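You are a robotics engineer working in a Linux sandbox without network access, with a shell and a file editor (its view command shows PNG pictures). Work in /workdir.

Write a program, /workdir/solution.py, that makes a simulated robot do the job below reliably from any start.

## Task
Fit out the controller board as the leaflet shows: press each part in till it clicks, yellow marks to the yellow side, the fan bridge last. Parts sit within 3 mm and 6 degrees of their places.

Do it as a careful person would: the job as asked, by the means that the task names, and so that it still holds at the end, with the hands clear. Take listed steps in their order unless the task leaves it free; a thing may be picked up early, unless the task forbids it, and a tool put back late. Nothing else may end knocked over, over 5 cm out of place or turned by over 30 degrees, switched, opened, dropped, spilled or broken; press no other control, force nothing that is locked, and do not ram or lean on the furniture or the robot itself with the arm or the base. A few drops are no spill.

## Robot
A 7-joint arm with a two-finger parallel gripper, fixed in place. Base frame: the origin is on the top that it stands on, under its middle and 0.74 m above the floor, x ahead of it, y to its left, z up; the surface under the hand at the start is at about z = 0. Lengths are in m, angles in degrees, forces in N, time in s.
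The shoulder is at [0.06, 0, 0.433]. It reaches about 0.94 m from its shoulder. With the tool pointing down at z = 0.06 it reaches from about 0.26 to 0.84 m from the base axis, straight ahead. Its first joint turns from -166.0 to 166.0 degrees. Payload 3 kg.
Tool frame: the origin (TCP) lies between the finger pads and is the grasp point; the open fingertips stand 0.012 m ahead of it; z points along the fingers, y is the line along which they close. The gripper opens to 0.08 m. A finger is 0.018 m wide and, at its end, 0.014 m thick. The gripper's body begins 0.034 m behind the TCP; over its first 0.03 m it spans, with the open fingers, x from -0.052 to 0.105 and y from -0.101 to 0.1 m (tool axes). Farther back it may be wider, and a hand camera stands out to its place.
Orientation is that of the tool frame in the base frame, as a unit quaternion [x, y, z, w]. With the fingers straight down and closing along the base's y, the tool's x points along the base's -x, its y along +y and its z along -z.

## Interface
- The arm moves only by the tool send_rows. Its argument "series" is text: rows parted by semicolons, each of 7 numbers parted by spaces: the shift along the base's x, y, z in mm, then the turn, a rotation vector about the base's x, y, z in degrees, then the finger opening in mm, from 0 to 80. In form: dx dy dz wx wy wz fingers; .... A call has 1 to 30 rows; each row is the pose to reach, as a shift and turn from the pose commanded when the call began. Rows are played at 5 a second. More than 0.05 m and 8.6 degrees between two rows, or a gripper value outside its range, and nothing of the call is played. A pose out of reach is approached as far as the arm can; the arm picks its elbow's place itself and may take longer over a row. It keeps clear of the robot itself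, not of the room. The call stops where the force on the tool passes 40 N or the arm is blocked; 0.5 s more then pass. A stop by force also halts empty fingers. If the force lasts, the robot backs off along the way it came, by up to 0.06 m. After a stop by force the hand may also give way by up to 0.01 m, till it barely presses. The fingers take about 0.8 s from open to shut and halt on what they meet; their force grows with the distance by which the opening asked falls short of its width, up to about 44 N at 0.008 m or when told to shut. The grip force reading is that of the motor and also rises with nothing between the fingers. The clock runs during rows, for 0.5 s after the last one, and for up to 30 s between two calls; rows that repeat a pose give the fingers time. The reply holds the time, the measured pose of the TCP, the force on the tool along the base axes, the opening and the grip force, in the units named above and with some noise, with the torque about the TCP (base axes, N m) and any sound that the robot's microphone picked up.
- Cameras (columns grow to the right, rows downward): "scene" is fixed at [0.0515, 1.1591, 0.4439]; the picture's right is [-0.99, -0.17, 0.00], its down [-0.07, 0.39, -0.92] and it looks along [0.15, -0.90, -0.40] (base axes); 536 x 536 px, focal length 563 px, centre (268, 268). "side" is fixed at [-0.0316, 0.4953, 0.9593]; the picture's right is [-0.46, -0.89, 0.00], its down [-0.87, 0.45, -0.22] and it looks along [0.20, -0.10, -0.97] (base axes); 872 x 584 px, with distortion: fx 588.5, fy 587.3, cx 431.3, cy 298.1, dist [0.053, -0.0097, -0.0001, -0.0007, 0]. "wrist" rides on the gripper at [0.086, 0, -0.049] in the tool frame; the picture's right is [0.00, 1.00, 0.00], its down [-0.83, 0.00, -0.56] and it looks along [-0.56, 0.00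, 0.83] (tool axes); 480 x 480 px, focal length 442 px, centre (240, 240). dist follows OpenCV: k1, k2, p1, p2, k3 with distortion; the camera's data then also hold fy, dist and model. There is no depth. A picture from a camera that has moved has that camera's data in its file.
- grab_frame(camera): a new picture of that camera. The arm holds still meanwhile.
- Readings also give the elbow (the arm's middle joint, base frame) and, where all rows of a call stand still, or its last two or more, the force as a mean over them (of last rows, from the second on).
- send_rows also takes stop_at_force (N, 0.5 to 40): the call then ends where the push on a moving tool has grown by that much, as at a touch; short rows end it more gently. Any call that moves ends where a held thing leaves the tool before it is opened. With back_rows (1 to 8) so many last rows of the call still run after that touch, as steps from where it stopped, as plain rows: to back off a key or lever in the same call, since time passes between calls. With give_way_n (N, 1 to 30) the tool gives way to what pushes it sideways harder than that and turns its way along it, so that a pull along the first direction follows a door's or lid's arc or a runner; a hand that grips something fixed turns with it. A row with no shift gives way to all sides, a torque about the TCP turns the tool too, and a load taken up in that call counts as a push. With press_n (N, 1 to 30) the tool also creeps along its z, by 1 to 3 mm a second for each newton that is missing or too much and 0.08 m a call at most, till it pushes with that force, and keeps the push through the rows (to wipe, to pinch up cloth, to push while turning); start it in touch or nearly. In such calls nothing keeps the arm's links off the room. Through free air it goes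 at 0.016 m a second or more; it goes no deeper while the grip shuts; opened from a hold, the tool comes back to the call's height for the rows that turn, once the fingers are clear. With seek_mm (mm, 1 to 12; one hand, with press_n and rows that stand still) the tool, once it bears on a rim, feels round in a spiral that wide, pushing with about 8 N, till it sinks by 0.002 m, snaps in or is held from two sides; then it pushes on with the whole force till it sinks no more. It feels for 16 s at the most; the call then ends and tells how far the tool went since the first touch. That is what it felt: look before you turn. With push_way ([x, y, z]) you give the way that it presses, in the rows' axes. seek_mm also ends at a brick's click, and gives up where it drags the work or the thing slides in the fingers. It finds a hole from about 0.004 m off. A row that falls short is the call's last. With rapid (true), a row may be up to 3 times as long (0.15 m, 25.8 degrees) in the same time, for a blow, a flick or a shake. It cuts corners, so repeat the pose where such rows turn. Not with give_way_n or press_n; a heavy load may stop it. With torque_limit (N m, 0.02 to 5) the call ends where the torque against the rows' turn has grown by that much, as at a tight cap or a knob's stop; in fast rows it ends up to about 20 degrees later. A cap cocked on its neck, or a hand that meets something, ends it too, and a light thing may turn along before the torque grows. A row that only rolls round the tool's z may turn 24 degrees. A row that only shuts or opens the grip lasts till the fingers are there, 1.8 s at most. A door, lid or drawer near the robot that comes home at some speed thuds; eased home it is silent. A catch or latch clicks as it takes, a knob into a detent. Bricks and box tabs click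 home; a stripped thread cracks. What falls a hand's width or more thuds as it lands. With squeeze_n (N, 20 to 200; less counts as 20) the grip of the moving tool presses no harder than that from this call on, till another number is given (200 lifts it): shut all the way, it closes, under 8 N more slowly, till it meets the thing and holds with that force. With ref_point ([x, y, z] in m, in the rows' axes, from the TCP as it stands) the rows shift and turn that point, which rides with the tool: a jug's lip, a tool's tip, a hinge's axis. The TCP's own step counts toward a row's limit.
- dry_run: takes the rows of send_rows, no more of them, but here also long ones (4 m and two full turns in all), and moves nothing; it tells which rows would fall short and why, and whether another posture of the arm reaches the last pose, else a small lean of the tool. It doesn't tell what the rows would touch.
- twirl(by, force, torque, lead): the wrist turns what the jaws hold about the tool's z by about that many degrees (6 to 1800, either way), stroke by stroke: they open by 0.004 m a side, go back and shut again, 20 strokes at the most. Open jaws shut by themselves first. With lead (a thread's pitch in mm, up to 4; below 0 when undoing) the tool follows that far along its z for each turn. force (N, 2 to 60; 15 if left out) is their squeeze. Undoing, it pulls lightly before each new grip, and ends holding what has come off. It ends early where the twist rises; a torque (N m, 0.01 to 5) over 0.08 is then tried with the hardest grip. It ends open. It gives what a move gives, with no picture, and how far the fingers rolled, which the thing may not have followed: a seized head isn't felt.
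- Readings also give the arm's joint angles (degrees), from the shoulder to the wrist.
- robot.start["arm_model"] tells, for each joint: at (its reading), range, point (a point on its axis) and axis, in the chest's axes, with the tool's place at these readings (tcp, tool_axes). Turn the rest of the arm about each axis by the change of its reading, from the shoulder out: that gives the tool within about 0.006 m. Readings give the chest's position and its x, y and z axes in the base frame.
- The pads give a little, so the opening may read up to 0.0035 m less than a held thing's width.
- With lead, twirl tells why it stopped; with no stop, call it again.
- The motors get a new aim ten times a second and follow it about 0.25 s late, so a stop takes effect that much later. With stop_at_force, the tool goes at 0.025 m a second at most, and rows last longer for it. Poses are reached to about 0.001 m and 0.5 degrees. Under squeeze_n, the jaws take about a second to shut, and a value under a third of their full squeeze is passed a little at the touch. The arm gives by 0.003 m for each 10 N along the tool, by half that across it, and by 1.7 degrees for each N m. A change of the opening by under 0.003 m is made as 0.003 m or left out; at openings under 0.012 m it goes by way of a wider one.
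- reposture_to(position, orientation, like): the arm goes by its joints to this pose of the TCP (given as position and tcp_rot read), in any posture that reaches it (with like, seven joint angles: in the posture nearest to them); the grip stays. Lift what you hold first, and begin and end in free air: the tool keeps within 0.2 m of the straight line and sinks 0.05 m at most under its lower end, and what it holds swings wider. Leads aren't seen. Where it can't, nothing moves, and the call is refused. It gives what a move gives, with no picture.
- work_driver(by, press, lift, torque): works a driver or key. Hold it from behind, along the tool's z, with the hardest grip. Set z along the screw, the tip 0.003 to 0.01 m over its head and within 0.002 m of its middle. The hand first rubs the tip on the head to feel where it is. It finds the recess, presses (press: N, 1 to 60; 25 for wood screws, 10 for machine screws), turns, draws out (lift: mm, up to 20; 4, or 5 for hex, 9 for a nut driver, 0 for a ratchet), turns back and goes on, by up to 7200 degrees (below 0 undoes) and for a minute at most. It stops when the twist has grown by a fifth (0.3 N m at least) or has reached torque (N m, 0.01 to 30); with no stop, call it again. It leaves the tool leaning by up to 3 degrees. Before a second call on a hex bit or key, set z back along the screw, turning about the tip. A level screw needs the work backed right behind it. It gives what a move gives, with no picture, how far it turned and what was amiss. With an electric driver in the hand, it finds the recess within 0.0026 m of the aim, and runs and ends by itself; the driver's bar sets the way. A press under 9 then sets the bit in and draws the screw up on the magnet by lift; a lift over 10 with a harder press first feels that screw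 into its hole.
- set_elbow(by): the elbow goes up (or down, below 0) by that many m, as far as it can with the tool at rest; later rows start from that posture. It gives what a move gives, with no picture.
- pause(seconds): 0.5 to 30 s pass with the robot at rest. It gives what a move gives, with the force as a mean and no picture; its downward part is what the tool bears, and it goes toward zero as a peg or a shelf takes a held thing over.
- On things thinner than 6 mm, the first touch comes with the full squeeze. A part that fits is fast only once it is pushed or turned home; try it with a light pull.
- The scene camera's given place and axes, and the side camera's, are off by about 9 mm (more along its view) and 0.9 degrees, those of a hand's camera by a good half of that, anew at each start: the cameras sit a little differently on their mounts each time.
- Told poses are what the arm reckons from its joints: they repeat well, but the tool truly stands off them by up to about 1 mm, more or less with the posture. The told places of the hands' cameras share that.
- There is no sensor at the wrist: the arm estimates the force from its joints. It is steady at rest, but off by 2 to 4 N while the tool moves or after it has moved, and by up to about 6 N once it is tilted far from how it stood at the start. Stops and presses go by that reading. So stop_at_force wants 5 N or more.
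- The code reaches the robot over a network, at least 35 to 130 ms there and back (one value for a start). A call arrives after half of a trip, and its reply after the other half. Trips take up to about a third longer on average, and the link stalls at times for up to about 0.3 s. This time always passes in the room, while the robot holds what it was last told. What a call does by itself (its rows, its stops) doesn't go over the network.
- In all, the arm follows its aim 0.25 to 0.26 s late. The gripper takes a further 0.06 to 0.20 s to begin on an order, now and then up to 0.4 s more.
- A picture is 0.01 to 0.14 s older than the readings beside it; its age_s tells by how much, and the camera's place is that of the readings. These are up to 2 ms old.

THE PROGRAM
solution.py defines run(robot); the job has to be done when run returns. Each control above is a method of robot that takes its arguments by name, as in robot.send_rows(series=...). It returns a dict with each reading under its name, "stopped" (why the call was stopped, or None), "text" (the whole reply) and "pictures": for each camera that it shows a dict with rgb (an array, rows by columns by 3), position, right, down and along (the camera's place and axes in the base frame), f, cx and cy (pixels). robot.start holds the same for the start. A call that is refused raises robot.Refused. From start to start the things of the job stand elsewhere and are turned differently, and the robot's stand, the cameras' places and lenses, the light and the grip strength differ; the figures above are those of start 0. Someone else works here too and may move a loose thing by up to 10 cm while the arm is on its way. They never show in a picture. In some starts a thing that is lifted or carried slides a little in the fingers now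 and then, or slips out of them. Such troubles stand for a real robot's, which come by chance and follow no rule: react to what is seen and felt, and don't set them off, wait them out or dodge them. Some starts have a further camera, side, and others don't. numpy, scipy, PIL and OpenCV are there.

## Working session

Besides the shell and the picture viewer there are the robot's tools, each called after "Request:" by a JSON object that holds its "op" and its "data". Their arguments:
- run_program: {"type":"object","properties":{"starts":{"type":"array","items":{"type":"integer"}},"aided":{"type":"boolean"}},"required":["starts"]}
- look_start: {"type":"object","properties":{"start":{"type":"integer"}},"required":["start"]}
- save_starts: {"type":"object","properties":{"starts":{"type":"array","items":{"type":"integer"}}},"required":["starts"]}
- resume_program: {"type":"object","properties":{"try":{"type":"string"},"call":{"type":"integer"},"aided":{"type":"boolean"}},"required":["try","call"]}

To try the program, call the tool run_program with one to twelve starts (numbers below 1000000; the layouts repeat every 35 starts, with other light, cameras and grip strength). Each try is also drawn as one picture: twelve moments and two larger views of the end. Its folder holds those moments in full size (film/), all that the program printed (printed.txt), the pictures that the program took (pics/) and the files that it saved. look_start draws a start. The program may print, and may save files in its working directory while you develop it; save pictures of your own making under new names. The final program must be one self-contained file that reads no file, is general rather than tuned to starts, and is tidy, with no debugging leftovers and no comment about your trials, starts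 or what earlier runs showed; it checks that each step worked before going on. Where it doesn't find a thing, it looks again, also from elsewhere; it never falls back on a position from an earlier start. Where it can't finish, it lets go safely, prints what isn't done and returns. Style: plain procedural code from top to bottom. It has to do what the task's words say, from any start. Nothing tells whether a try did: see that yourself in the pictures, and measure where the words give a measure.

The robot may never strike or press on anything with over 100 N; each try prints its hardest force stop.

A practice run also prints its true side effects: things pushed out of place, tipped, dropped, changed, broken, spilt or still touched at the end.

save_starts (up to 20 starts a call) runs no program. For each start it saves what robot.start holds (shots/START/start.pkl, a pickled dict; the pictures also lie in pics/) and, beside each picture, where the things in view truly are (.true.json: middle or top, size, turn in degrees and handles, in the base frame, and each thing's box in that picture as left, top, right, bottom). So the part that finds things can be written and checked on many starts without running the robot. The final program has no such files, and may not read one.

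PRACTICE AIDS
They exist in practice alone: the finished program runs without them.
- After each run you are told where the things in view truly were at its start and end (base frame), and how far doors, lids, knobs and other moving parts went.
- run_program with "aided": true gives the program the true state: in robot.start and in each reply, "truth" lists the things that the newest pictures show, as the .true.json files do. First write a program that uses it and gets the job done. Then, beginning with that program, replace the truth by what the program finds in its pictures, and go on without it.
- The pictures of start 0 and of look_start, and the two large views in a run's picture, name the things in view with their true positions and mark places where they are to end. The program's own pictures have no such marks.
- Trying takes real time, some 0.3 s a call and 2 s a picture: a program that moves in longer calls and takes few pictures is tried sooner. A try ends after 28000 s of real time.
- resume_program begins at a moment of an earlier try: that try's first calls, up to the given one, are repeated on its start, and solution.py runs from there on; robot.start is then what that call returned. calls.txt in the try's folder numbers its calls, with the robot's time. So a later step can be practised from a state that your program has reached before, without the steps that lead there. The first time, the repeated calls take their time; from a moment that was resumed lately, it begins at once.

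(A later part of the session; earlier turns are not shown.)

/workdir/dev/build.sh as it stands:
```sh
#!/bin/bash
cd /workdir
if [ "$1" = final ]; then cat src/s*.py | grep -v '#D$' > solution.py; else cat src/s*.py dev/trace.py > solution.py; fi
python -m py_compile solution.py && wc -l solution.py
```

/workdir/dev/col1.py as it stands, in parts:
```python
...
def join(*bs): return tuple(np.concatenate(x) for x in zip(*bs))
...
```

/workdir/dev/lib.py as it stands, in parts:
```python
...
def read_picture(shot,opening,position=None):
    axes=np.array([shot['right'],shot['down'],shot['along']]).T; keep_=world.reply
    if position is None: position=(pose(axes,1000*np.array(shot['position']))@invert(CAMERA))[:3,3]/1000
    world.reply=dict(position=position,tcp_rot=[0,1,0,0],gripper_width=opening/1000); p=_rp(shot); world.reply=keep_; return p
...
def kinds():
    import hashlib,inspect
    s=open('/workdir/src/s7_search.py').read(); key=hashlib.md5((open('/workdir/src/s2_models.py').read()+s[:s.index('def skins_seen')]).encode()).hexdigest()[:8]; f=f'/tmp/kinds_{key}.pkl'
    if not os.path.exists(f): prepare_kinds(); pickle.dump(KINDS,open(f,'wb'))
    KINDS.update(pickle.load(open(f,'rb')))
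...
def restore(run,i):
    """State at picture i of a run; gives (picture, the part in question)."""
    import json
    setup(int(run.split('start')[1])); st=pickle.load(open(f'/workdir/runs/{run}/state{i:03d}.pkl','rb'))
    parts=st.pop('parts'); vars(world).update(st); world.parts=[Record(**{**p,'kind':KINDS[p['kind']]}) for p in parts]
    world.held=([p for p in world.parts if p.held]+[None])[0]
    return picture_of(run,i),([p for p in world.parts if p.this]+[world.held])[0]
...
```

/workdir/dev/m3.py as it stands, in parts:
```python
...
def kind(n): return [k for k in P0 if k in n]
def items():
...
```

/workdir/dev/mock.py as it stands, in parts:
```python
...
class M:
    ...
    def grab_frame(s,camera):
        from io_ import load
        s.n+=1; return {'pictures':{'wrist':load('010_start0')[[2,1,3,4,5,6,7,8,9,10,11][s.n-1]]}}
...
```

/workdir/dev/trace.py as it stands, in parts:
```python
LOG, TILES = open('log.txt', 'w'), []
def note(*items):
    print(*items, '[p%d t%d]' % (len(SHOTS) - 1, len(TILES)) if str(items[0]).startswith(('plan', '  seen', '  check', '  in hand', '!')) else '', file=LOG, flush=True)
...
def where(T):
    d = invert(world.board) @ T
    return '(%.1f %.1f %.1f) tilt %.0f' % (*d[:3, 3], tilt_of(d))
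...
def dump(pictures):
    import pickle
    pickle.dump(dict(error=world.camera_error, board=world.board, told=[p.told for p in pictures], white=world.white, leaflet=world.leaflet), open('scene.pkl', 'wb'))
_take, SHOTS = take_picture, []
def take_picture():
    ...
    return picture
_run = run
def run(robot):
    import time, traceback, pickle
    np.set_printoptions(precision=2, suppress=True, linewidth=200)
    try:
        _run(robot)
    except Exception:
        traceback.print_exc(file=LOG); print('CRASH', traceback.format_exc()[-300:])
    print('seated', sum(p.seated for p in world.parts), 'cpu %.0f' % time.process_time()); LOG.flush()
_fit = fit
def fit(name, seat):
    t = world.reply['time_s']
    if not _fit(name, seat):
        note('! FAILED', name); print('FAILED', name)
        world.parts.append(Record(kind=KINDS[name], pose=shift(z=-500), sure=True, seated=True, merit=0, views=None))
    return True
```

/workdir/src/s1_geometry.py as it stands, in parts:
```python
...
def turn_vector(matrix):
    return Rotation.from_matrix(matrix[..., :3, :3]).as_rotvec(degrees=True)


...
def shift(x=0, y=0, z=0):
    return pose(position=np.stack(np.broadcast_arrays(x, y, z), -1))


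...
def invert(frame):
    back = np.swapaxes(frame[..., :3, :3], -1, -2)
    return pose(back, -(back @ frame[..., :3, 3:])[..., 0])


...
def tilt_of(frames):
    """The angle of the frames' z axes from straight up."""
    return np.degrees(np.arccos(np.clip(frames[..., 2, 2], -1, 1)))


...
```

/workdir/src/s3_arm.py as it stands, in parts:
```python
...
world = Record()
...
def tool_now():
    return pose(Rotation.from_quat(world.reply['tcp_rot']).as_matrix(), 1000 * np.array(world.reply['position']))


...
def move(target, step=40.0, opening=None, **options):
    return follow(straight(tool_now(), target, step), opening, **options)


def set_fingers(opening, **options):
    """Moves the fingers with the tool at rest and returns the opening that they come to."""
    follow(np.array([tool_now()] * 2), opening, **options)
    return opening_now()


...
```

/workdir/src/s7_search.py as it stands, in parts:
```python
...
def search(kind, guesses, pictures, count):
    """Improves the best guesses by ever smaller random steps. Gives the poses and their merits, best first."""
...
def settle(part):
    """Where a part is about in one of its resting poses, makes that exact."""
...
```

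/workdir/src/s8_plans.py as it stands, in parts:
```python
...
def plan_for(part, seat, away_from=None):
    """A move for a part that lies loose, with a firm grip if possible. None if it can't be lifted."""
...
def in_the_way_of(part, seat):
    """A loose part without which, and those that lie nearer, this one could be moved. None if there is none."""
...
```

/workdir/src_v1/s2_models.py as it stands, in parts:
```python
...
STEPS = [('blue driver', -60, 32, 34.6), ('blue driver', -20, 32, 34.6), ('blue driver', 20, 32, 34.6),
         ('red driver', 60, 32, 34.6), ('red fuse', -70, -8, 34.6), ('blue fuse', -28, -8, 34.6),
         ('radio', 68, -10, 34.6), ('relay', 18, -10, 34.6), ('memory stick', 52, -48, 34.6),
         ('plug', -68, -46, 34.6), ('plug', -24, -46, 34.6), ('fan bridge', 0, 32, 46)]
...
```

```bash
cd /workdir; python - <<'E'
p='dev/trace.py'; s=open(p).read()
a=s.index('_take, SHOTS'); b=s.index('_run = run')
s=s[:a]+'''SHOTS, TRUTH = [], []
def take_picture():
    import pickle, sys
    r = world.robot.grab_frame(camera='wrist'); picture = read_picture(r['pictures']['wrist']); TRUTH[:] = r.get('truth') or []
    f = sys._getframe(1); loc = f.f_locals
    st = {k: v for k, v in vars(world).items() if k not in ('robot', 'parts', 'held', 'reply', 'arm')}
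    st['reply'] = {k: v for k, v in world.reply.items() if k not in ('pictures', 'truth')}
    st['parts'] = [{**{k: v for k, v in vars(p).items() if k not in ('views', 'kind')}, 'views': None, 'kind': p.kind.name, 'held': p is world.held, 'this': p is loc.get('part')} for p in world.parts]
    st['caller'] = f.f_code.co_name; st['told'] = picture.told; st['truth'] = list(TRUTH)
    pickle.dump(st, open('state%03d.pkl' % len(SHOTS), 'wb')); SHOTS.append(0)
    return picture
'''+s[b:]
s=s.replace('''    t = world.reply['time_s']
    if not _fit(name, seat):
''','''    import traceback
    try: ok = _fit(name, seat)
    except Exception:
        traceback.print_exc(file=LOG); print('CRASH', traceback.format_exc()[-200:]); ok = False; world.held = None
        set_fingers(40); move(shift(z=60) @ tool_now())
    if not ok:
''')
s=s.replace("print('seated', sum(p.seated for p in world.parts), 'cpu %.0f' % time.process_time()); LOG.flush()","note('cpu %.0f' % time.process_time()); LOG.flush()")
open(p,'w').write(s)
E
cat > dev/t13.py <<'E'
from lib import *
kinds()
def describe(plan):
    B = invert(world.board); a, b = B @ plan.pick, B @ plan.place
    st = lambda T: (180 - tilt_of(T)) * np.sign(T[2, 0] + 1e-9)
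    return '%s%s w%.0f o%.0f c%.1f pick %+.0f place %+.0f at %s' % (plan.purpose,'' if plan.firm else ' SKEW', plan.width, plan.opening, plan.cost, st(a), st(b), where(plan.goal))
run,i,names=sys.argv[1],int(sys.argv[2]),sys.argv[3:]; restore(run,i); world.held=None; world.failures=[]
print('leaflet',(invert(world.board)@world.leaflet)[:2,3],turn_vector(invert(world.board)@world.leaflet), 'cloth',len(world.furniture[2][0]))
for part in list(world.parts):
    if (part.kind.name in names or not names and part.merit>100) and not part.seated:
        t=time.time(); seat=[s[1:] for s in STEPS if s[0]==part.kind.name][0]
        if not part.sure: settle(part)
        pl=plan_for(part,seat); print(part.kind.name,where(part.pose),'->',pl and describe(pl),'%.1fs'%(time.time()-t))
        if not pl:
            o=in_the_way_of(part,seat); print('   in the way',o and o.kind.name)
            if o: pl=plan_for(o,None,part); print('   ',pl and describe(pl),'%.1fs'%(time.time()-t))
E
dev/build.sh; cd dev; python t13.py 020_start2 36; python t13.py 020_start0 13
```

```text
1759 solution.py
leaflet [-20.14 197.36] [ 0.   0.  -2.5] cloth 46
fan bridge (-182.8 94.5 18.9) tilt 0 -> seat w40 o50 c3.1 pick -0 place +0 at (0.0 32.0 46.0) tilt 0 2.4s
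plug (261.4 80.2 17.2) tilt 76 -> stand w21 o31 c5.6 pick -25 place +51 at (270.0 58.0 18.8) tilt 0 2.5s
blue fuse (-202.1 44.5 13.7) tilt 92 -> lay w19 o31 c17.9 pick +4 place +6 at (-198.0 -82.9 14.5) tilt 90 1.5s
plug (315.3 60.3 8.7) tilt 83 -> stand w13 o25 c11.3 pick -38 place +45 at (246.0 46.0 18.8) tilt 0 2.3s
memory stick (257.7 -27.0 20.5) tilt 11 -> seat w17 o27 c5.4 pick +20 place +12 at (52.0 -48.0 34.6) tilt 0 1.6s
radio (195.3 46.5 19.5) tilt 7 -> seat w20 o30 c5.3 pick +7 place +0 at (68.0 -10.0 34.6) tilt 0 2.8s
relay (-505.3 -99.0 15.3) tilt 46 -> None 2.2s
   in the way None
red driver (-154.8 -108.4 16.2) tilt 151 -> lay w15 o27 c14.2 pick +11 place -36 at (-162.0 -81.2 22.9) tilt 105 3.5s
red driver (-306.4 98.2 7.1) tilt 95 -> lay w20 o33 c16.6 pick +24 place +17 at (-258.0 -81.1 20.7) tilt 103 1.8s
red fuse (-66.7 143.4 2.5) tilt 90 -> lay SKEW w23 o33 c15.1 pick -3 place -3 at (-186.0 -82.9 14.5) tilt 90 2.5s
leaflet [ 10.   213.75] [ 0.  -0.   0.5] cloth 48
fan bridge (-184.4 93.9 22.2) tilt 0 -> seat w40 o50 c3.1 pick +0 place +0 at (-0.0 32.0 46.0) tilt 0 2.1s
plug (245.9 8.0 18.2) tilt 75 -> stand w21 o31 c10.7 pick +42 place -33 at (138.0 93.9 19.1) tilt 2 1.9s
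plug (158.9 45.0 18.6) tilt 90 -> stand w21 o26 c34.0 pick -27 place +59 at (-138.0 -86.3 19.0) tilt 4 0.8s
red fuse (-168.3 28.3 16.8) tilt 91 -> lay w19 o31 c11.9 pick +1 place +0 at (-162.0 -83.0 14.5) tilt 90 1.8s
red driver (-326.7 16.4 11.2) tilt 105 -> stand w11 o21 c19.7 pick -27 place +64 at (-270.0 -87.2 20.0) tilt 14 3.1s
blue fuse (-51.5 137.9 0.8) tilt 63 -> lay w19 o36 c27.7 pick +15 place +9 at (279.8 91.8 14.5) tilt 90 1.4s
blue driver (-284.3 -134.0 9.7) tilt 107 -> lay w20 o33 c10.9 pick +1 place +5 at (-282.0 -81.1 20.7) tilt 103 5.6s
blue driver (-294.4 -56.3 20.1) tilt 98 -> stand w11 o27 c19.6 pick -23 place +64 at (-282.0 -87.2 20.0) tilt 14 1.7s
memory stick (264.5 -26.7 20.8) tilt 8 -> seat w17 o27 c7.6 pick -19 place -15 at (52.0 -48.0 34.6) tilt 0 1.9s
relay (241.1 88.2 19.9) tilt 90 -> lay w23 o33 c4.8 pick +18 place +18 at (250.6 70.0 19.8) tilt 90 2.5s
radio (186.8 86.9 17.1) tilt 12 -> seat w16 o29 c7.8 pick -1 place +0 at (68.0 -10.0 34.6) tilt 0 2.3s
relay (325.9 -107.3 10.3) tilt 34 -> None 1.3s
   in the way memory stick
    lay w17 o27 c16.5 pick -36 place +57 at (272.5 46.0 16.0) tilt 90 2.8s
relay (481.0 75.7 12.5) tilt 30 -> seat w23 o33 c3.6 pick -29 place +3 at (18.0 -10.0 34.6) tilt 0 1.2s
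relay (204.2 -106.8 11.2) tilt 50 -> None 1.9s
   in the way None
```

Request:
{"op": "run_program", "data": {"starts": [0,2,13], "aided": true}}

```text
start 0: the program ran to its end; ended at 1468 s after 845 calls; force stops 0; side effects: none; picture: runs/025_start0/film.png
truly, at the start (base frame, m): blue stepper driver middle [0.187, 0.666, 0.019], turned 113.0 degrees; blue stepper driver middle [0.123, 0.331, 0.01], turned -85.0 degrees; blue stepper driver middle [0.109, 0.651, 0.007], turned 40.0 degrees; red stepper driver middle [0.251, 0.698, 0.01], turned 162.0 degrees; red blade fuse middle [0.265, 0.538, 0.015], turned -80.0 degrees; blue blade fuse middle [0.377, 0.424, 0.003], turned -156.0 degrees; grey relay middle [0.323, 0.124, 0.02], turned -41.0 degrees; silver radio module middle [0.326, 0.183, 0.02], turned 118.0 degrees; green terminal plug middle [0.283, 0.214, 0.019], turned -137.0 degrees; green terminal plug middle [0.249, 0.128, 0.019], turned 162.0 degrees; purple memory stick middle [0.215, 0.108, 0.031], turned -90.0 degrees; orange fan bridge middle [0.334, 0.555, 0.03], turned -90.0 degrees; leaflet middle [0.549, 0.368, 0.133], turned -90.0 degrees; controller board middle [0.24, 0.37, 0.029], turned -90.0 degrees; controller kit board middle [0.25, 0.37, 0.011], turned -90.0 degrees
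truly, at the end (base frame, m): blue stepper driver middle [0.272, 0.35, 0.04], turned -90.0 degrees; blue stepper driver middle [0.272, 0.43, 0.04], turned -90.0 degrees; blue stepper driver middle [0.272, 0.39, 0.04], turned -90.0 degrees; red stepper driver middle [0.272, 0.31, 0.04], turned -90.0 degrees; red blade fuse middle [0.232, 0.44, 0.038], turned -90.0 degrees; blue blade fuse middle [0.232, 0.398, 0.038], turned -90.0 degrees; grey relay middle [0.229, 0.352, 0.043], turned -90.0 degrees; silver radio module middle [0.23, 0.302, 0.037], turned -90.0 degrees; green terminal plug middle [0.194, 0.394, 0.039], turned -90.0 degrees; green terminal plug middle [0.194, 0.438, 0.039], turned -90.0 degrees; purple memory stick middle [0.322, 0.125, 0.021], turned 95.0 degrees; orange fan bridge middle [0.272, 0.37, 0.054], turned -90.0 degrees; controller board middle [0.24, 0.37, 0.029], turned -90.0 degrees; controller kit board middle [0.25, 0.37, 0.011], turned -90.0 degrees; leaflet middle [0.549, 0.368, 0.133], turned -90.0 degrees
FAILED memory stick
All parts are fitted.

start 2: the program ran to its end; ended at 1646 s after 826 calls; force stops 1, the hardest at 40 N; side effects: none; picture: runs/025_start2/film.png
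truly, at the start (base frame, m): blue stepper driver middle [0.13, 0.626, 0.011], turned 140.0 degrees; blue stepper driver middle [0.142, 0.419, 0.019], turned 153.0 degrees; blue stepper driver middle [0.147, 0.694, 0.019], turned -62.0 degrees; red stepper driver middle [0.337, 0.781, 0.008], turned -175.0 degrees; red blade fuse middle [0.381, 0.534, 0.003], turned -51.0 degrees; blue blade fuse middle [0.286, 0.67, 0.015], turned 25.0 degrees; grey relay middle [0.245, 0.315, 0.03], turned -90.0 degrees; silver radio module middle [0.287, 0.274, 0.02], turned 107.0 degrees; green terminal plug middle [0.322, 0.207, 0.019], turned 60.0 degrees; green terminal plug middle [0.303, 0.154, 0.011], turned 150.0 degrees; purple memory stick middle [0.215, 0.208, 0.031], turned -90.0 degrees; orange fan bridge middle [0.334, 0.655, 0.03], turned -90.0 degrees; controller board middle [0.24, 0.47, 0.029], turned -90.0 degrees; controller kit board middle [0.25, 0.47, 0.011], turned -90.0 degrees; leaflet middle [0.533, 0.477, 0.133], turned -93.0 degrees
truly, at the end (base frame, m): blue stepper driver middle [0.272, 0.45, 0.04], turned -90.0 degrees; blue stepper driver middle [0.272, 0.49, 0.04], turned -89.0 degrees; blue stepper driver middle [0.272, 0.53, 0.04], turned -90.0 degrees; red stepper driver middle [0.272, 0.412, 0.043], turned -89.0 degrees; red blade fuse middle [0.232, 0.541, 0.038], turned 89.0 degrees; blue blade fuse middle [0.232, 0.499, 0.038], turned -90.0 degrees; grey relay middle [0.23, 0.452, 0.043], turned -90.0 degrees; silver radio module middle [0.231, 0.402, 0.037], turned -90.0 degrees; green terminal plug middle [0.194, 0.494, 0.039], turned -89.0 degrees; green terminal plug middle [0.194, 0.538, 0.039], turned -90.0 degrees; purple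 memory stick middle [0.193, 0.418, 0.044], turned -90.0 degrees; orange fan bridge middle [0.272, 0.47, 0.054], turned -90.0 degrees; controller board middle [0.24, 0.47, 0.029], turned -90.0 degrees; controller kit board middle [0.25, 0.47, 0.011], turned -90.0 degrees; leaflet middle [0.533, 0.477, 0.133], turned -93.0 degrees
FAILED red driver
All parts are fitted.

start 13: the program ran to its end; ended at 1584 s after 871 calls; force stops 0; side effects: none; picture: runs/025_start13/film.png
truly, at the start (base frame, m): blue stepper driver middle [0.252, 0.798, 0.01], turned -143.0 degrees; blue stepper driver middle [0.146, 0.601, 0.019], turned 69.0 degrees; blue stepper driver middle [0.142, 0.644, 0.019], turned -4.0 degrees; red stepper driver middle [0.261, 0.784, 0.011], turned 7.0 degrees; red blade fuse middle [0.379, 0.443, 0.003], turned -81.0 degrees; blue blade fuse middle [0.362, 0.52, 0.013], turned 51.0 degrees; grey relay middle [0.26, 0.213, 0.02], turned 174.0 degrees; silver radio module middle [0.321, 0.236, 0.02], turned -153.0 degrees; green terminal plug middle [0.272, 0.3, 0.019], turned -43.0 degrees; green terminal plug middle [0.308, 0.282, 0.019], turned -177.0 degrees; purple memory stick middle [0.215, 0.208, 0.031], turned -90.0 degrees; orange fan bridge middle [0.334, 0.655, 0.03], turned -90.0 degrees; controller board middle [0.24, 0.47, 0.029], turned -90.0 degrees; controller kit board middle [0.25, 0.47, 0.011], turned -90.0 degrees; leaflet middle [0.532, 0.399, 0.133], turned -85.0 degrees
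truly, at the end (base frame, m): blue stepper driver middle [0.271, 0.531, 0.041], turned -90.0 degrees; blue stepper driver middle [0.272, 0.491, 0.04], turned -90.0 degrees; blue stepper driver middle [0.272, 0.451, 0.04], turned -89.0 degrees; red stepper driver middle [0.271, 0.411, 0.04], turned -89.0 degrees; red blade fuse middle [0.232, 0.541, 0.038], turned -90.0 degrees; blue blade fuse middle [0.232, 0.499, 0.038], turned -90.0 degrees; grey relay middle [0.229, 0.453, 0.043], turned -90.0 degrees; silver radio module middle [0.23, 0.403, 0.037], turned -90.0 degrees; green terminal plug middle [0.193, 0.495, 0.039], turned -90.0 degrees; green terminal plug middle [0.193, 0.539, 0.039], turned -90.0 degrees; purple memory stick middle [0.334, 0.201, 0.021], turned 109.0 degrees; orange fan bridge middle [0.272, 0.471, 0.054], turned 90.0 degrees; controller board middle [0.24, 0.471, 0.029], turned -90.0 degrees; controller kit board middle [0.25, 0.47, 0.011], turned -90.0 degrees; leaflet middle [0.532, 0.399, 0.133], turned -85.0 degrees
FAILED memory stick
All parts are fitted.
```

```bash
cd /workdir; cat > dev/log.py <<'E'
import sys,re
L=open(f'/workdir/runs/{sys.argv[1]}/log.txt').read().split('\n'); out=[]
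for l in L:
    if l.startswith('  File') or l.startswith('    ~') or l.startswith('    ^') or l.startswith('    lower'): continue
    l=l.replace('it sank and bears again, or is held from two sides','sank').replace('the tool went since the first touch:','went').replace('heard: ','')
    l=re.sub(r'(\d)\.([ \]])',r'\1\2',l)
    out.append(re.sub(r'\s+',' ',l.replace('[ ','[').replace(' ]',']')).strip())
if len(sys.argv)>2 and not sys.argv[2].isdigit():
    print('\n'.join('%d %s'%(i,l) for i,l in enumerate(out) if re.search(sys.argv[2],l)))
else:
    a,b=(int(sys.argv[2]),int(sys.argv[3])) if len(sys.argv)>3 else (0,9999)
    print('\n'.join(out[a:b]))
E
python dev/log.py 025_start0 | cut -c1-170
```

```text
holder q 0.15
rough fan bridge (-185.3 104.2 24.9) tilt 50 3029
rough plug (245.4 8.4 20.1) tilt 92 461
rough plug (158.0 45.4 17.8) tilt 86 457
rough red fuse (-168.4 28.0 15.3) tilt 82 314
rough red driver (-327.2 15.9 11.7) tilt 103 300
rough blue driver (34.8 -117.5 12.0) tilt 98 260
rough blue fuse (-51.7 137.3 3.2) tilt 62 251
rough blue driver (-285.8 -133.1 8.0) tilt 104 248
rough blue driver (-293.5 -56.3 16.7) tilt 100 200
rough memory stick (258.9 -26.7 17.4) tilt 9 141
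rough relay (240.5 88.2 20.0) tilt 95 640
rough radio (188.3 86.8 17.6) tilt 15 438
rough relay (491.4 71.8 8.8) tilt 16 221
seen blue driver (34.2 -118.2 11.6) tilt 107 merit [241 161 75 165] [0.28 0.23 0.12 0.25] [p11 t0]
plan blue driver lay w15 o25 c13.2 pick +0 place +0 at (-162.0 -81.2 22.9) tilt 105 t=58 [p11 t2]
check moved [0.7 0.3 -0.2] 0.0 [224 375 254 285 239] [0.24 0.36 0.26 0.29 0.35] [p12 t2]
grip 14.3 of 15.2 room 13.5 off [-0.1 -0.4 0.1]
in hand [-0.2 0.3 -0.2] [0.2 -0 -0.2] [301 287 259 292 264] [0.34 0.32 0.3 0.31 0.32] [p13 t3]
> in row 11: the force on the tool changed by as much as was asked [0 -2 -1]
seen blue driver (-162.3 -81.7 23.2) tilt 105 merit [287 156 154] [0.29 0.23 0.24] [p15 t4]
plan blue driver stand w11 o21 c14.4 pick +51 place -40 at (-199.2 34.3 20.0) tilt 14 t=95 [p15 t6]
check moved [0.2 -0 0] 1.0 [370 370 291 213 193] [0.35 0.35 0.32 0.19 0.2] [p16 t6]
grip 10.4 of 10.6 room 1.1 off [-0.3 0.1 -0.7]
in hand [0.2 0.1 0.1] [-0 0.5 0] [18 9 9 6 8] [0.07 0.1 0.1 0.09 0.1] [p17 t7]
> in row 10: the force on the tool changed by as much as was asked [-1 -3 -0]
seen red fuse (-168.6 28.4 14.7) tilt 89 merit [313 312 312] [0.43 0.43 0.43] [p19 t8]
seen blue driver (-200.4 37.9 18.0) tilt 3 merit [287 219 178 204] [0.41 0.36 0.15 0.37] [p19 t10]
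plan blue driver seat w11 o21 c4.4 pick +0 place +0 at (-60.0 32.0 34.6) tilt 0 t=129 [p19 t12]
check moved [0.5 -0 -0.1] 1.0 [440 439 385 327 311] [0.38 0.37 0.31 0.27 0.29] [p20 t12]
grip 10.6 of 10.6 room 12.3 off [0 -0.8 -0.5]
in hand [-0.6 0.2 -0.1] [-0.3 -0.2 0.2] [161 162 121 108 113] [0.23 0.23 0.16 0.15 0.17] [p21 t13]
board [0.4 -0.1 0.3] [0.1 -0.1 -0] q 0.35
> in row 10: sank went [-0.0004, -0.0004, -0.0053] | snap [2 -3 0]
sought to [-0.2 0.9 -0.3] of 6.0 clicks 1 width 10.6
seen blue driver (-284.2 -134.0 8.5) tilt 103 merit [247 156 179 120] [0.35 0.24 0.24 0.32] [p23 t15]
plan blue driver stand w20 o30 c30.0 pick -25 place +64 at (-270.0 -87.2 19.4) tilt 14 t=171 [p23 t17]
check moved [0.1 -0.4 -0.6] 1.0 [357 360 265 202 190] [0.41 0.46 0.3 0.27 0.37] [p24 t17]
grip 19.0 of 20.2 room 6.5 off [0.2 -0.1 0]
in hand [-0.7 0.4 -0.1] [-0 0.8 -0.1] [302 426 406 369 365] [0.33 0.39 0.38 0.34 0.33] [p25 t18]
> in row 10: the force on the tool changed by as much as was asked [-1 -2 -1]
seen blue driver (-268.6 -89.7 19.0) tilt 6 merit [256 200 99 171] [0.32 0.35 0.23 0.3] [p27 t19]
plan blue driver seat w14 o24 c4.0 pick +0 place +0 at (-20.0 32.0 34.6) tilt 0 t=200 [p27 t21]
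check moved [-0.2 1.7 -0.1] 1.0 [250 433 300 267 263] [0.29 0.38 0.35 0.3 0.26] [p28 t21]
grip 12.9 of 14.0 room 12.3 off [0 0.3 -0.2]
in hand [-0.4 0.3 -0.5] [0.3 0.9 -0.1] [204 202 197 174 177] [0.32 0.32 0.31 0.31 0.29] [p29 t22]
board [0.1 0.2 0.2] [-0 0.2 0] q 0.37
> in row 10: sank went [0.0005, -0.0006, -0.0053] | snap [-0 -3 3]
sought to [-0.1 0.3 0.6] of 6.0 clicks 1 width 12.9
seen blue driver (-294.2 -57.0 20.1) tilt 105 merit [261 166 166 94] [0.33 0.2 0.17 0.32] [p31 t24]
plan blue driver stand w14 o24 c14.3 pick -31 place +58 at (-234.9 45.1 19.4) tilt 14 t=242 [p31 t26]
check moved [0.3 0.3 -0.8] 0.0 [286 294 195 186 155] [0.41 0.45 0.4 0.36 0.33] [p32 t26]
grip 12.9 of 14.0 room 1.3 off [0.8 -0.2 -0.3]
in hand [-0.1 0.4 -0.1] [0.1 -1 0.2] [269 258 207 258 173] [0.34 0.34 0.27 0.34 0.24] [p33 t27]
> in row 11: the force on the tool changed by as much as was asked [0 -2 1]
seen blue driver (-236.5 44.1 17.6) tilt 5 merit [226 123 31 93] [0.36 0.28 0.14 0.31] [p35 t28]
plan blue driver seat w14 o24 c4.0 pick -0 place +0 at (20.0 32.0 34.6) tilt 0 t=275 [p35 t30]
check moved [-0.2 -0.2 -0] 1.0 [387 387 211 240 257] [0.35 0.35 0.23 0.26 0.26] [p36 t30]
grip 12.9 of 14.0 room 12.3 off [-0.3 0 -0.8]
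in hand [-0.3 0.3 -0.5] [0.2 1.5 -0.7] [311 281 297 249 302] [0.35 0.31 0.33 0.28 0.35] [p37 t31]
board [-0.4 -0.3 0.3] [0.1 -0 0] q 0.31
> in row 10: sank went [-0.0001, -0.0004, -0.0051] | snap [2 -4 2]
sought to [-0 0 -0.1] of 6.0 clicks 1 width 12.9
seen red driver (-327.2 16.3 9.5) tilt 102 merit [269 223 215] [0.26 0.24 0.23] [p39 t33]
seen relay (-375.4 1.3 5.2) tilt 35 merit [67 73 -1 61] [0.11 0.1 0.07 0.11] UNSURE [p39 t35]
plan red driver stand w15 o20 c30.7 pick -33 place +58 at (-282.0 -87.2 20.0) tilt 14 t=314 [p39 t37]
check moved [-0.3 -0.4 -0.3] 1.0 [404 405 328 313 239] [0.33 0.33 0.21 0.23 0.14] [p40 t37]
grip 14.0 of 15.2 room 13.5 off [-0.3 0.3 0.5]
in hand [0.3 0.5 1] [-0.2 0.7 0.5] [410 500 456 359 310] [0.38 0.46 0.42 0.22 0.22] [p41 t38]
> in row 11: the force on the tool changed by as much as was asked [-2 -3 1]
seen red driver (-282.6 -90.0 17.8) tilt 1 merit [284 136 139 130] [0.31 0.32 0.14 0.31] [p43 t39]
plan red driver seat w11 o21 c4.4 pick +0 place +0 at (60.0 32.0 34.6) tilt 0 t=352 [p43 t41]
check moved [-0.2 0.3 -0.1] 1.0 [470 470 370 317 302] [0.36 0.36 0.25 0.28 0.24] [p44 t41]
grip 10.6 of 10.6 room 12.3 off [0.1 0.2 0.5]
in hand [0.1 -0.1 -0.8] [-0.1 -0.4 0.1] [161 199 186 174 205] [0.14 0.2 0.17 0.16 0.21] [p45 t42]
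board [0.4 -0.5 0.4] [0 0 0] q 0.35
> in row 10: sank went [0.0004, -0.0008, -0.0049] | snap [0 -1 1]
sought to [-0.4 1.2 -0.1] of 6.0 clicks 1 width 10.6
plan red fuse lay w19 o29 c10.6 pick +0 place +0 at (-174.0 -83.0 14.5) tilt 90 t=384 [p45 t44]
check moved [-0.4 -0.3 -0.3] 0.0 [422 421 261 242 251] [0.29 0.29 0.13 0.12 0.13] [p46 t44]
grip 17.6 of 19.0 room 2.0 off [0.3 0.2 0]
in hand [0 0.3 -0.1] [-0 -1.5 -0.1] [333 324 310 318 304] [0.28 0.28 0.25 0.28 0.26] [p47 t45]
> in row 13: the force on the tool changed by as much as was asked [1 -3 1]
seen red fuse (-174.2 -83.4 13.9) tilt 91 merit [320 331 220 330] [0.42 0.42 0.21 0.42] [p49 t46]
plan red fuse seat w19 o29 c17.5 pick +57 place -33 at (-70.0 -8.0 34.6) tilt 0 t=412 [p49 t48]
check moved [0.7 -0.5 0.2] 0.0 [499 486 317 303 295] [0.43 0.43 0.25 0.25 0.16] [p50 t48]
grip 17.6 of 19.0 room 0.7 off [-0.1 -0.1 -0.6]
in hand [0.1 0.4 -0.4] [-0.2 1.3 0.1] [389 370 380 327 287] [0.41 0.38 0.42 0.33 0.27] [p51 t49]
board [-0.1 -0.3 0.2] [-0.1 -0.1 -0.1] q 0.39
> in row 10: sank went [0.0006, 0.0005, -0.0028] [2 -3 -2]
sought to [0.3 -0.5 2.8] of 6.6 clicks 0 width 17.6
> in row 10: the force on the tool changed by as much as was asked [0 -2 1]
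touch at 3.8
> in row 17: the force on the tool changed by as much as was asked snap [1 -1 2]
pressed to 0.2 1
seen blue fuse (-50.1 138.4 3.1) tilt 92 merit [263 271 267] [0.48 0.48 0.48] [p53 t51]
plan blue fuse lay w19 o29 c18.0 pick +0 place +0 at (-282.0 -83.0 14.5) tilt 90 t=469 [p53 t53]
check moved [-0.7 0.4 -0.3] 0.0 [362 364 211 190 362] [0.32 0.32 0.14 0.13 0.32] [p54 t53]
grip 12.3 of 19.3 room 2.0 off [-0.2 0.6 1.4]
> in row 11: the force on the tool changed by as much as was asked [2 -3 -0]
seen blue fuse (-281.4 -81.9 14.8) tilt 90 merit [263 273 194 276] [0.37 0.44 0.26 0.37] [p56 t54]
plan blue fuse seat w19 o29 c17.0 pick +57 place -33 at (-28.0 -8.0 34.6) tilt 0 t=499 [p56 t56]
check moved [0.1 0 0] 0.0 [491 491 315 301 244] [0.44 0.44 0.27 0.18 0.16] [p57 t56]
grip 17.9 of 19.0 room 1.1 off [-0 -0.8 -1.1]
in hand [0.2 0.2 -0.4] [-0.1 1.9 -0] [162 159 150 147 103] [0.34 0.34 0.33 0.32 0.26] [p58 t57]
board [0 -0.1 0.1] [-0 -0.2 -0.1] q 0.34
> in row 10: sank went [0.0007, 0.0003, -0.0021] [1 -4 0]
sought to [0.2 -0.5 3.2] of 6.6 clicks 0 width 17.9
> in row 11: the force on the tool changed by as much as was asked [1 -3 -0]
touch at 4.3
> in row 19: the force on the tool changed by as much as was asked snap [1 -2 2]
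pressed to 0.7 1
seen radio (187.3 85.9 17.3) tilt 1 merit [408 102] [0.31 0.23] [p60 t59]
plan radio seat w20 o30 c5.5 pick +0 place +0 at (68.0 -10.0 34.6) tilt 0 t=551 [p60 t61]
check moved [-0.3 0.3 0] 0.0 [599 598 347 343 311] [0.24 0.24 0.13 0.17 0.14] [p61 t61]
grip 18.8 of 19.6 room 11.7 off [0.4 -0.1 -0.3]
in hand [0 0.3 -0.5] [0.1 1.8 -0.1] [150 196 119 178 120] [0.18 0.21 0.18 0.2 0.18] [p62 t62]
board [0.1 0.1 0.4] [0.1 0.2 -0] q 0.35
> in row 10: sank went [0.0001, 0.0002, -0.0053] | snap [3 -4 2]
sought to [-0.4 0.2 0.4] of 6.0 clicks 1 width 18.8
seen relay (240.8 87.7 18.9) tilt 90 merit [516 516 284 517] [0.38 0.38 0.13 0.38] [p64 t64]
plan relay lay w23 o33 c4.8 pick +18 place +18 at (250.6 94.0 19.8) tilt 90 t=594 [p64 t66]
check moved [-0.3 0.2 -0] 1.0 [757 754 632 752 429] [0.34 0.33 0.22 0.34 0.15] [p65 t66]
grip 22.1 of 23.0 room 2.0 off [-0.2 0.3 -0.5]
in hand [-0.8 0.3 0.7] [0.5 -1.2 -0.6] [798 810 774 693 712] [0.39 0.4 0.38 0.22 0.25] [p66 t67]
> in row 11: the force on the tool changed by as much as was asked [1 -4 2]
seen relay (251.4 94.2 19.9) tilt 88 merit [486 500 287 499] [0.42 0.42 0.17 0.42] [p68 t68]
plan relay stand w23 o33 c5.3 pick +57 place -33 at (234.0 94.0 19.2) tilt 0 t=620 [p68 t70]
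check moved [0.6 0.9 0.2] 1.0 [407 540 260 373 166] [0.33 0.47 0.25 0.33 0.15] [p69 t70]
grip 22.4 of 23.0 room 2.4 off [0.3 0.5 0.9]
in hand [-0.2 0.3 0] [0 -0.6 -0.1] [681 681 675 643 631] [0.53 0.53 0.52 0.5 0.5] [p70 t71]
> in row 10: the force on the tool changed by as much as was asked [2 -3 0]
seen relay (235.0 94.8 17.9) tilt 1 merit [496 453 324 455] [0.3 0.3 0.13 0.3] [p72 t72]
plan relay seat w23 o33 c3.2 pick -0 place +0 at (18.0 -10.0 34.6) tilt 0 t=657 [p72 t74]
check moved [-0.3 -0.3 -0.3] 0.0 [840 840 550 569 508] [0.38 0.38 0.22 0.21 0.1] [p73 t74]
grip 22.4 of 23.0 room 9.6 off [0.2 -0.6 -0.2]
in hand [0.5 0.3 -0.9] [-0.2 -0.8 0] [111 119 62 59 -7] [0.28 0.27 0.21 0.24 0.14] [p74 t75]
board [0.2 -0.2 0.4] [-0 -0.1 -0.1] q 0.39
> in row 10: sank went [0.0013, -0.0002, -0.0068] | snap [2 -3 2]
sought to [0.1 -0 0.8] of 7.2 clicks 1 width 22.4
seen memory stick (262.2 -25.4 22.2) tilt 1 merit [217 65 32] [0.27 0.13 0.18] [p76 t77]
plan memory stick seat w17 o27 c8.0 pick -21 place -21 at (52.0 -48.0 34.6) tilt 0 t=698 [p76 t79]
! no route [p76 t79]
check moved [0.4 0.1 -0.6] 0.0 [365 366 261 315 263] [0.21 0.21 0.12 0.21 0.16] [p77 t79]
grip 16.5 of 16.8 room 12.5 off [0.4 0.2 0.2]
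in hand [-5.4 0.4 4.2] [-0.1 16.7 -0] [460 496 562 490 547] [0.29 0.36 0.36 0.32 0.41] [p78 t80]
board [-0.3 -0 0.3] [-0.1 0.1 -0.1] q 0.27
> in row 10: sank went [-0.0017, -0.0005, -0.002] [2 -3 -0]
sought to [0.4 -1.7 5] of 8.0 clicks 0 width 16.5
touch at -3.6
pressed to -3.6 0
seen memory stick (51.9 -38.7 40.0) tilt 105 merit [237 139 145 170] [0.3 0.16 0.13 0.27] [p80 t82]
plan memory stick lay w8 o18 c9.2 pick +33 place +18 at (241.2 73.8 20.4) tilt 90 t=750 [p80 t84]
check moved [-0.4 0 -0.1] 180.0 [258 268 307 284 266] [0.23 0.24 0.24 0.2 0.2] [p81 t84]
seen memory stick (51.9 -38.8 39.3) tilt 102 merit [241 181 170 173] [0.3 0.12 0.12 0.28] [p83 t85]
plan memory stick lay w8 o18 c9.6 pick -6 place +6 at (236.5 82.0 20.4) tilt 90 t=768 [p83 t87]
check moved [0.4 -0.1 -0.3] 1.0 [309 322 298 269 223] [0.18 0.21 0.18 0.16 0.18] [p84 t87]
grip 7.3 of 8.0 room 10.1 off [0.7 -0.1 0.4]
in hand [-0.9 0.3 -0.4] [-0.1 -6 0] [316 350 325 333 297] [0.21 0.24 0.22 0.26 0.2] [p85 t88]
> in row 12: the force on the tool changed by as much as was asked [1 0 2]
seen memory stick (238.8 81.9 19.5) tilt 87 merit [324 232 246] [0.29 0.27 0.26] [p87 t89]
plan memory stick lay w8 o18 c5.7 pick +21 place +21 at (260.8 79.5 20.4) tilt 90 t=803 [p87 t91]
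check moved [0.3 0.5 0.2] 0.0 [424 425 396 316 366] [0.25 0.25 0.22 0.21 0.22] [p88 t91]
grip 7.6 of 8.0 room 2.4 off [-0.5 -0.2 -0.8]
in hand [-1 0.3 1.4] [0.1 -0.6 -0.3] [276 298 279 289 297] [0.2 0.21 0.19 0.19 0.2] [p89 t92]
> in row 12: the force on the tool changed by as much as was asked [1 -2 0]
seen memory stick (261.4 80.2 21.3) tilt 90 merit [301 241 233 241] [0.29 0.26 0.22 0.25] [p91 t93]
plan memory stick lay w8 o18 c5.6 pick +21 place +21 at (260.8 91.5 20.4) tilt 90 t=827 [p91 t95]
check moved [-0.1 -0 -0] 1.0 [416 416 399 310 317] [0.22 0.22 0.22 0.19 0.15] [p92 t95]
grip 7.6 of 8.0 room 2.4 off [0.1 0.5 0.6]
in hand [-1.6 0.3 1] [0.1 -4.7 -0.2] [278 306 292 282 298] [0.19 0.21 0.22 0.18 0.2] [p93 t96]
> in row 10: the force on the tool changed by as much as was asked [1 -2 1]
seen memory stick (261.5 91.8 20.6) tilt 89 merit [306 238 172 254] [0.3 0.25 0.17 0.23] [p95 t97]
plan memory stick lay w8 o18 c5.7 pick +21 place +21 at (260.8 67.5 20.4) tilt 90 t=851 [p95 t99]
check moved [-0.2 0.1 0.1] 0.0 [434 434 335 356 370] [0.26 0.26 0.23 0.19 0.2] [p96 t99]
grip 7.6 of 8.0 room 2.4 off [-0 -0.3 -0.3]
in hand [-2 0.4 1.9] [0.1 -0.2 -0.4] [280 279 286 261 288] [0.21 0.21 0.21 0.23 0.24] [p97 t100]
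> in row 14: the force on the tool changed by as much as was asked [2 -2 3]
seen memory stick (260.8 67.8 19.9) tilt 90 merit [315 226 184 236] [0.29 0.25 0.13 0.25] [p99 t101]
plan memory stick lay w8 o18 c5.6 pick +21 place +21 at (260.8 55.5 20.4) tilt 90 t=877 [p99 t103]
check moved [0.1 -0.9 -0.4] 0.0 [414 415 410 321 280] [0.24 0.23 0.23 0.19 0.16] [p100 t103]
grip 7.6 of 8.0 room 2.4 off [-0.3 -0 0.2]
in hand [-1.8 0.3 1.1] [0.1 -4.2 -0.2] [255 285 287 263 261] [0.18 0.21 0.21 0.22 0.2] [p101 t104]
> in row 11: the force on the tool changed by as much as was asked [0 -3 1]
seen memory stick (261.5 56.4 19.7) tilt 88 merit [308 261 225 265] [0.26 0.23 0.17 0.23] [p103 t105]
plan memory stick lay w8 o18 c5.6 pick +21 place +21 at (248.8 55.5 20.4) tilt 90 t=902 [p103 t107]
check moved [0 0.2 0.1] 1.0 [449 449 367 329 331] [0.26 0.26 0.21 0.22 0.18] [p104 t107]
grip 7.6 of 8.0 room 2.4 off [-0.4 0.7 0.3]
in hand [-1.5 0.3 1.3] [0.1 -4.2 -0.2] [299 308 312 265 290] [0.22 0.22 0.22 0.16 0.2] [p105 t108]
> in row 11: the force on the tool changed by as much as was asked [1 -4 1]
seen memory stick (250.5 55.8 19.8) tilt 90 merit [304 223 147 222] [0.27 0.26 0.07 0.27] [p107 t109]
plan memory stick lay w8 o18 c5.8 pick +24 place +24 at (248.8 67.5 20.4) tilt 90 t=929 [p107 t111]
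check moved [0.1 -0.2 -0.1] 0.0 [427 422 372 312 304] [0.25 0.24 0.21 0.21 0.18] [p108 t111]
grip 7.6 of 8.0 room 2.5 off [-0.1 0.1 0.1]
in hand [-1.3 0.3 1.1] [0.1 0 -0.3] [316 307 318 302 295] [0.2 0.2 0.21 0.21 0.19] [p109 t112]
> in row 12: the force on the tool changed by as much as was asked [1 -1 1]
seen memory stick (249.5 68.1 19.7) tilt 90 merit [309 214 223] [0.26 0.27 0.27] [p111 t113]
plan memory stick lay w8 o18 c5.6 pick +21 place +21 at (248.8 55.5 20.4) tilt 90 t=956 [p111 t115]
check moved [0.2 -0.1 -0] 0.0 [412 425 319 370 310] [0.24 0.25 0.2 0.19 0.18] [p112 t115]
grip 7.6 of 8.0 room 2.4 off [-0.1 0.6 0.3]
in hand [-0.6 0.2 0.9] [0.1 -0.7 -0.3] [291 294 284 280 276] [0.21 0.21 0.2 0.21 0.23] [p113 t116]
> in row 9: the force on the tool changed by as much as was asked [1 -3 1]
seen memory stick (248.5 55.6 18.5) tilt 86 merit [271 178 215 235] [0.25 0.21 0.24 0.24] [p115 t117]
plan memory stick lay w8 o18 c5.6 pick +21 place +21 at (248.8 55.5 20.4) tilt 90 t=986 [p115 t119]
check moved [-0.5 -0.1 0] 0.0 [424 423 323 358 332] [0.24 0.24 0.23 0.19 0.19] [p116 t119]
grip 7.6 of 8.0 room 2.4 off [-0 0.5 0.3]
in hand [-1.7 0.3 1.3] [0.2 -4.1 -0.3] [303 322 322 303 293] [0.23 0.25 0.24 0.25 0.24] [p117 t120]
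> in row 13: the force on the tool changed by as much as was asked [-1 -3 -1]
seen memory stick (249.6 55.7 20.7) tilt 90 merit [292 235 255 252] [0.29 0.24 0.18 0.25] [p119 t121]
plan memory stick lay w8 o18 c5.6 pick +21 place +21 at (248.5 58.0 20.4) tilt 90 t=1015 [p119 t123]
check moved [-0.1 0 0] 0.0 [421 421 388 312 320] [0.24 0.24 0.21 0.2 0.18] [p120 t123]
grip 7.6 of 8.0 room 2.4 off [-0 -0.5 0]
in hand [-0.5 0.3 -0] [0.2 0.3 -0.2] [250 290 287 243 256] [0.22 0.26 0.26 0.24 0.27] [p121 t124]
> in row 11: the force on the tool changed by as much as was asked [4 -2 1]
seen memory stick (248.9 58.7 20.4) tilt 89 merit [305 272 203 256] [0.28 0.26 0.2 0.26] [p123 t125]
plan memory stick lay w8 o18 c5.6 pick +18 place +18 at (248.5 94.0 20.4) tilt 90 t=1039 [p123 t127]
check moved [0.2 -0.1 -0] 0.0 [441 426 430 326 316] [0.25 0.26 0.24 0.22 0.19] [p124 t127]
grip 7.6 of 8.0 room 2.3 off [-0.7 -0.2 0.5]
in hand [-1 0 0.6] [0.1 0.1 -0.1] [292 302 283 254 280] [0.2 0.21 0.2 0.17 0.21] [p125 t128]
> in row 11: the force on the tool changed by as much as was asked [1 -3 0]
seen memory stick (249.2 93.9 20.0) tilt 89 merit [348 242 205 248] [0.29 0.24 0.2 0.24] [p127 t129]
plan memory stick lay w8 o18 c5.6 pick +18 place +18 at (236.5 82.0 20.4) tilt 90 t=1062 [p127 t131]
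check moved [-0 -0.1 -0] 1.0 [418 418 332 381 359] [0.21 0.21 0.23 0.2 0.18] [p128 t131]
grip 7.6 of 8.0 room 3.4 off [0.7 0.4 -0]
in hand [-0.9 0.3 0.5] [0.2 -0.1 -0.5] [310 322 285 282 269] [0.25 0.26 0.24 0.23 0.27] [p129 t132]
> in row 11: the force on the tool changed by as much as was asked [0 -2 2]
seen memory stick (237.5 81.6 20.7) tilt 89 merit [304 248 198 244] [0.3 0.26 0.18 0.28] [p131 t133]
! FAILED memory stick [p131 t135]
seen plug (245.6 8.4 17.9) tilt 91 merit [444 390 385 386] [0.27 0.24 0.11 0.24] [p133 t135]
plan plug stand w21 o31 c18.6 pick +48 place -38 at (186.2 82.1 19.0) tilt 4 t=1095 [p133 t137]
check moved [-1.1 -0.2 0] 0.0 [593 644 564 644 639] [0.22 0.28 0.24 0.29 0.28] [p134 t137]
grip 19.9 of 20.6 room 7.1 off [-0.1 1.1 -0.3]
in hand [-0.3 0.3 0.1] [-0 -1.5 -0.1] [529 514 506 474 472] [0.45 0.46 0.44 0.34 0.32] [p135 t138]
> in row 11: the force on the tool changed by as much as was asked [2 -3 2]
seen plug (187.5 82.7 17.3) tilt 2 merit [237 98 94 27] [0.3 0.15 0.11 0.25] [p137 t139]
plan plug seat w21 o31 c3.7 pick -0 place +0 at (-68.0 -46.0 34.6) tilt 0 t=1130 [p137 t141]
check moved [0.4 -0 -0.1] 1.0 [516 516 299 337 239] [0.38 0.38 0.29 0.18 0.22] [p138 t141]
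grip 20.2 of 20.6 room 8.9 off [0.8 -0.5 -0.3]
in hand [-0.7 0.2 -0.6] [-0.1 -0.6 -0] [407 420 413 289 340] [0.29 0.34 0.34 0.19 0.16] [p139 t142]
board [-0.3 -0 0.1] [0.1 -0.1 -0.1] q 0.33
> in row 10: sank went [-0.0005, -0.0013, -0.0054] | snap [2 -1 1]
sought to [1 -0.5 -0.3] of 6.8 clicks 1 width 20.2
seen plug (158.1 45.3 17.3) tilt 90 merit [547 503 439 507] [0.31 0.33 0.12 0.3] [p141 t144]
plan plug lay w21 o31 c9.2 pick -9 place -9 at (278.4 94.0 18.5) tilt 90 t=1169 [p141 t146]
check moved [0.2 -0.3 -0.3] 1.0 [741 742 649 497 521] [0.46 0.46 0.43 0.2 0.26] [p142 t146]
grip 19.9 of 20.6 room 2.5 off [-0.4 -0.4 -0.4]
in hand [-5.3 -0.1 2.9] [0.1 -2.1 -0] [368 403 430 451 448] [0.22 0.26 0.3 0.28 0.35] [p143 t147]
! replan lay w20 o0 c3.6 pick -8 place -7 at (278.5 105.1 18.5) tilt 90 [p143 t148]
in hand [0.1 0 -0.1] [0 0.1 -0] [498 467 500 450 437] [0.3 0.26 0.3 0.23 0.22] [p144 t148]
> in row 16: the force on the tool changed by as much as was asked [1 -2 2]
seen plug (273.4 103.4 17.6) tilt 89 merit [512 499 463 526] [0.25 0.24 0.13 0.25] [p146 t149]
plan plug stand w21 o31 c6.4 pick +57 place -33 at (198.0 82.0 18.8) tilt 0 t=1211 [p146 t151]
check moved [0.2 0.7 0.1] 180.0 [528 625 528 425 430] [0.28 0.3 0.27 0.15 0.17] [p147 t151]
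seen plug (273.2 103.6 17.9) tilt 90 merit [515 518 451 524] [0.27 0.25 0.14 0.25] [p149 t152]
plan plug stand w21 o31 c6.7 pick -39 place +51 at (222.0 94.0 18.8) tilt 0 t=1222 [p149 t154]
check moved [-0.2 -0.2 -0.5] 179.0 [179 394 230 203 179] [0.41 0.36 0.18 0.16 0.41] [p150 t154]
seen plug (273.5 103.3 16.4) tilt 90 merit [530 498 500] [0.27 0.27 0.27] [p152 t155]
plan plug stand w21 o31 c9.9 pick -27 place +59 at (270.2 94.1 19.0) tilt 4 t=1238 [p152 t157]
check moved [0.6 -0 -0.3] 0.0 [502 501 345 306 193] [0.37 0.37 0.19 0.18 0.23] [p153 t157]
grip 19.9 of 20.6 room 2.5 off [-0.3 -0.7 -0.4]
in hand [-5.5 0 5.5] [-0.1 15.7 0.1] [185 293 326 306 311] [0.19 0.35 0.45 0.36 0.42] [p154 t158]
seen plug (271.9 95.0 18.9) tilt 26 merit [304 185 129 31] [0.39 0.17 0.13 0.29] [p156 t159]
plan plug seat w21 o31 c3.8 pick +26 place +0 at (-24.0 -46.0 34.6) tilt 0 t=1273 [p156 t161]
check moved [-0 -0.9 -0.1] 0.0 [661 655 396 616 378] [0.36 0.36 0.2 0.35 0.17] [p157 t161]
grip 20.2 of 20.6 room 5.1 off [-0.6 -0.4 0.5]
in hand [0 0.3 0.1] [-0.3 1.2 0.1] [402 382 378 365 340] [0.26 0.24 0.24 0.24 0.13] [p158 t162]
board [0.7 -0.1 0.3] [-0.1 -0.1 0.1] q 0.34
> in row 10: sank went [-0.0001, -0.0006, -0.0055] | snap [2 -4 3]
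sought to [0 0.2 0.1] of 6.8 clicks 1 width 19.9
seen fan bridge (-185.2 94.2 22.1) tilt 0 merit [3267 902 755 3157] [0.35 0.17 0.12 0.35] [p160 t164]
plan fan bridge seat w40 o50 c3.1 pick -0 place +0 at (0.0 32.0 46.0) tilt 0 t=1315 [p160 t166]
check moved [-0.2 -0.2 0.1] 0.0 [3989 3985 3381 3056 3220] [0.32 0.32 0.27 0.27 0.28] [p161 t166]
grip 38.9 of 40.0 room 22.9 off [-0.1 0.4 0.1]
in hand [-0.3 0.1 -0.1] [0.2 0.6 -0.2] [1449 1461 1259 905 784] [0.27 0.27 0.27 0.21 0.18] [p162 t167]
board [0.3 -0.3 0.1] [0 -0 0.1] q 0.28
> in row 10: sank went [-0.0003, -0.0003, -0.0014] | snap [1 -3 -2]
sought to [-0.2 -0.3 0.5] of 8.0 clicks 1 width 38.9
> in row 14: the force on the tool changed by as much as was asked [2 -3 1]
touch at 1.3
> in row 14: the force on the tool changed by as much as was asked [2 -4 2]
pressed to 1.2 0
> in row 14: the force on the tool changed by as much as was asked [2 -2 0]
touch at 1.0
> in row 13: the force on the tool changed by as much as was asked [3 -4 3]
pressed to 1.0 0
> in row 14: the force on the tool changed by as much as was asked [2 -3 2]
touch at 1.1
> in row 12: the force on the tool changed by as much as was asked [2 -3 4]
pressed to 1.1 0
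seen fan bridge (5.6 34.4 48.7) tilt 2 merit [971 404 252 1081] [0.25 0.19 0.32 0.25] [p164 t169]
plan fan bridge seat w40 o50 c3.1 pick -0 place +0 at (0.0 32.0 46.0) tilt 0 t=1388 [p164 t171]
check moved [-0.4 5.3 0.3] 1.0 [1313 1279 1577 1199 1095] [0.18 0.14 0.2 0.11 0.09] [p165 t171]
seen fan bridge (0.0 32.2 46.3) tilt 0 merit [1518 606 -32 1303] [0.43 0.19 0.33 0.43] [p167 t172]
plan fan bridge seat w40 o50 c3.1 pick +0 place +0 at (0.0 32.0 46.0) tilt 0 t=1398 [p167 t174]
check moved [-0.3 0.1 -0.2] 0.0 [3150 3153 2819 2609 2518] [0.45 0.45 0.37 0.36 0.36] [p168 t174]
grip 38.9 of 40.0 room 22.9 off [-0.4 -0.5 0.2]
> pop [1 -2 -1]
in hand [-0.2 0.1 -0.4] [0.3 0 -0] [1858 1843 1622 1764 1904] [0.31 0.31 0.26 0.3 0.31] [p169 t175]
board [-0.3 0.6 0.2] [0.1 0.1 -0] q 0.35
> in row 10: sank went [-0.0003, -0.0002, -0.0056] | snap [2 -3 1]
sought to [-0.3 -0.5 -0.1] of 8.0 clicks 1 width 38.9
> in row 13: the force on the tool changed by as much as was asked [1 -1 -0]
touch at 0.8
> in row 12: the force on the tool changed by as much as was asked [0 -3 2]
pressed to 0.8 0
> in row 14: the force on the tool changed by as much as was asked [1 -4 2]
touch at 1.3
> in row 14: the force on the tool changed by as much as was asked [1 -4 4]
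pressed to 1.2 0
> in row 13: the force on the tool changed by as much as was asked [0 -3 2]
touch at 0.7
> in row 12: the force on the tool changed by as much as was asked [0 -3 4]
pressed to 0.7 0
cpu 191
```

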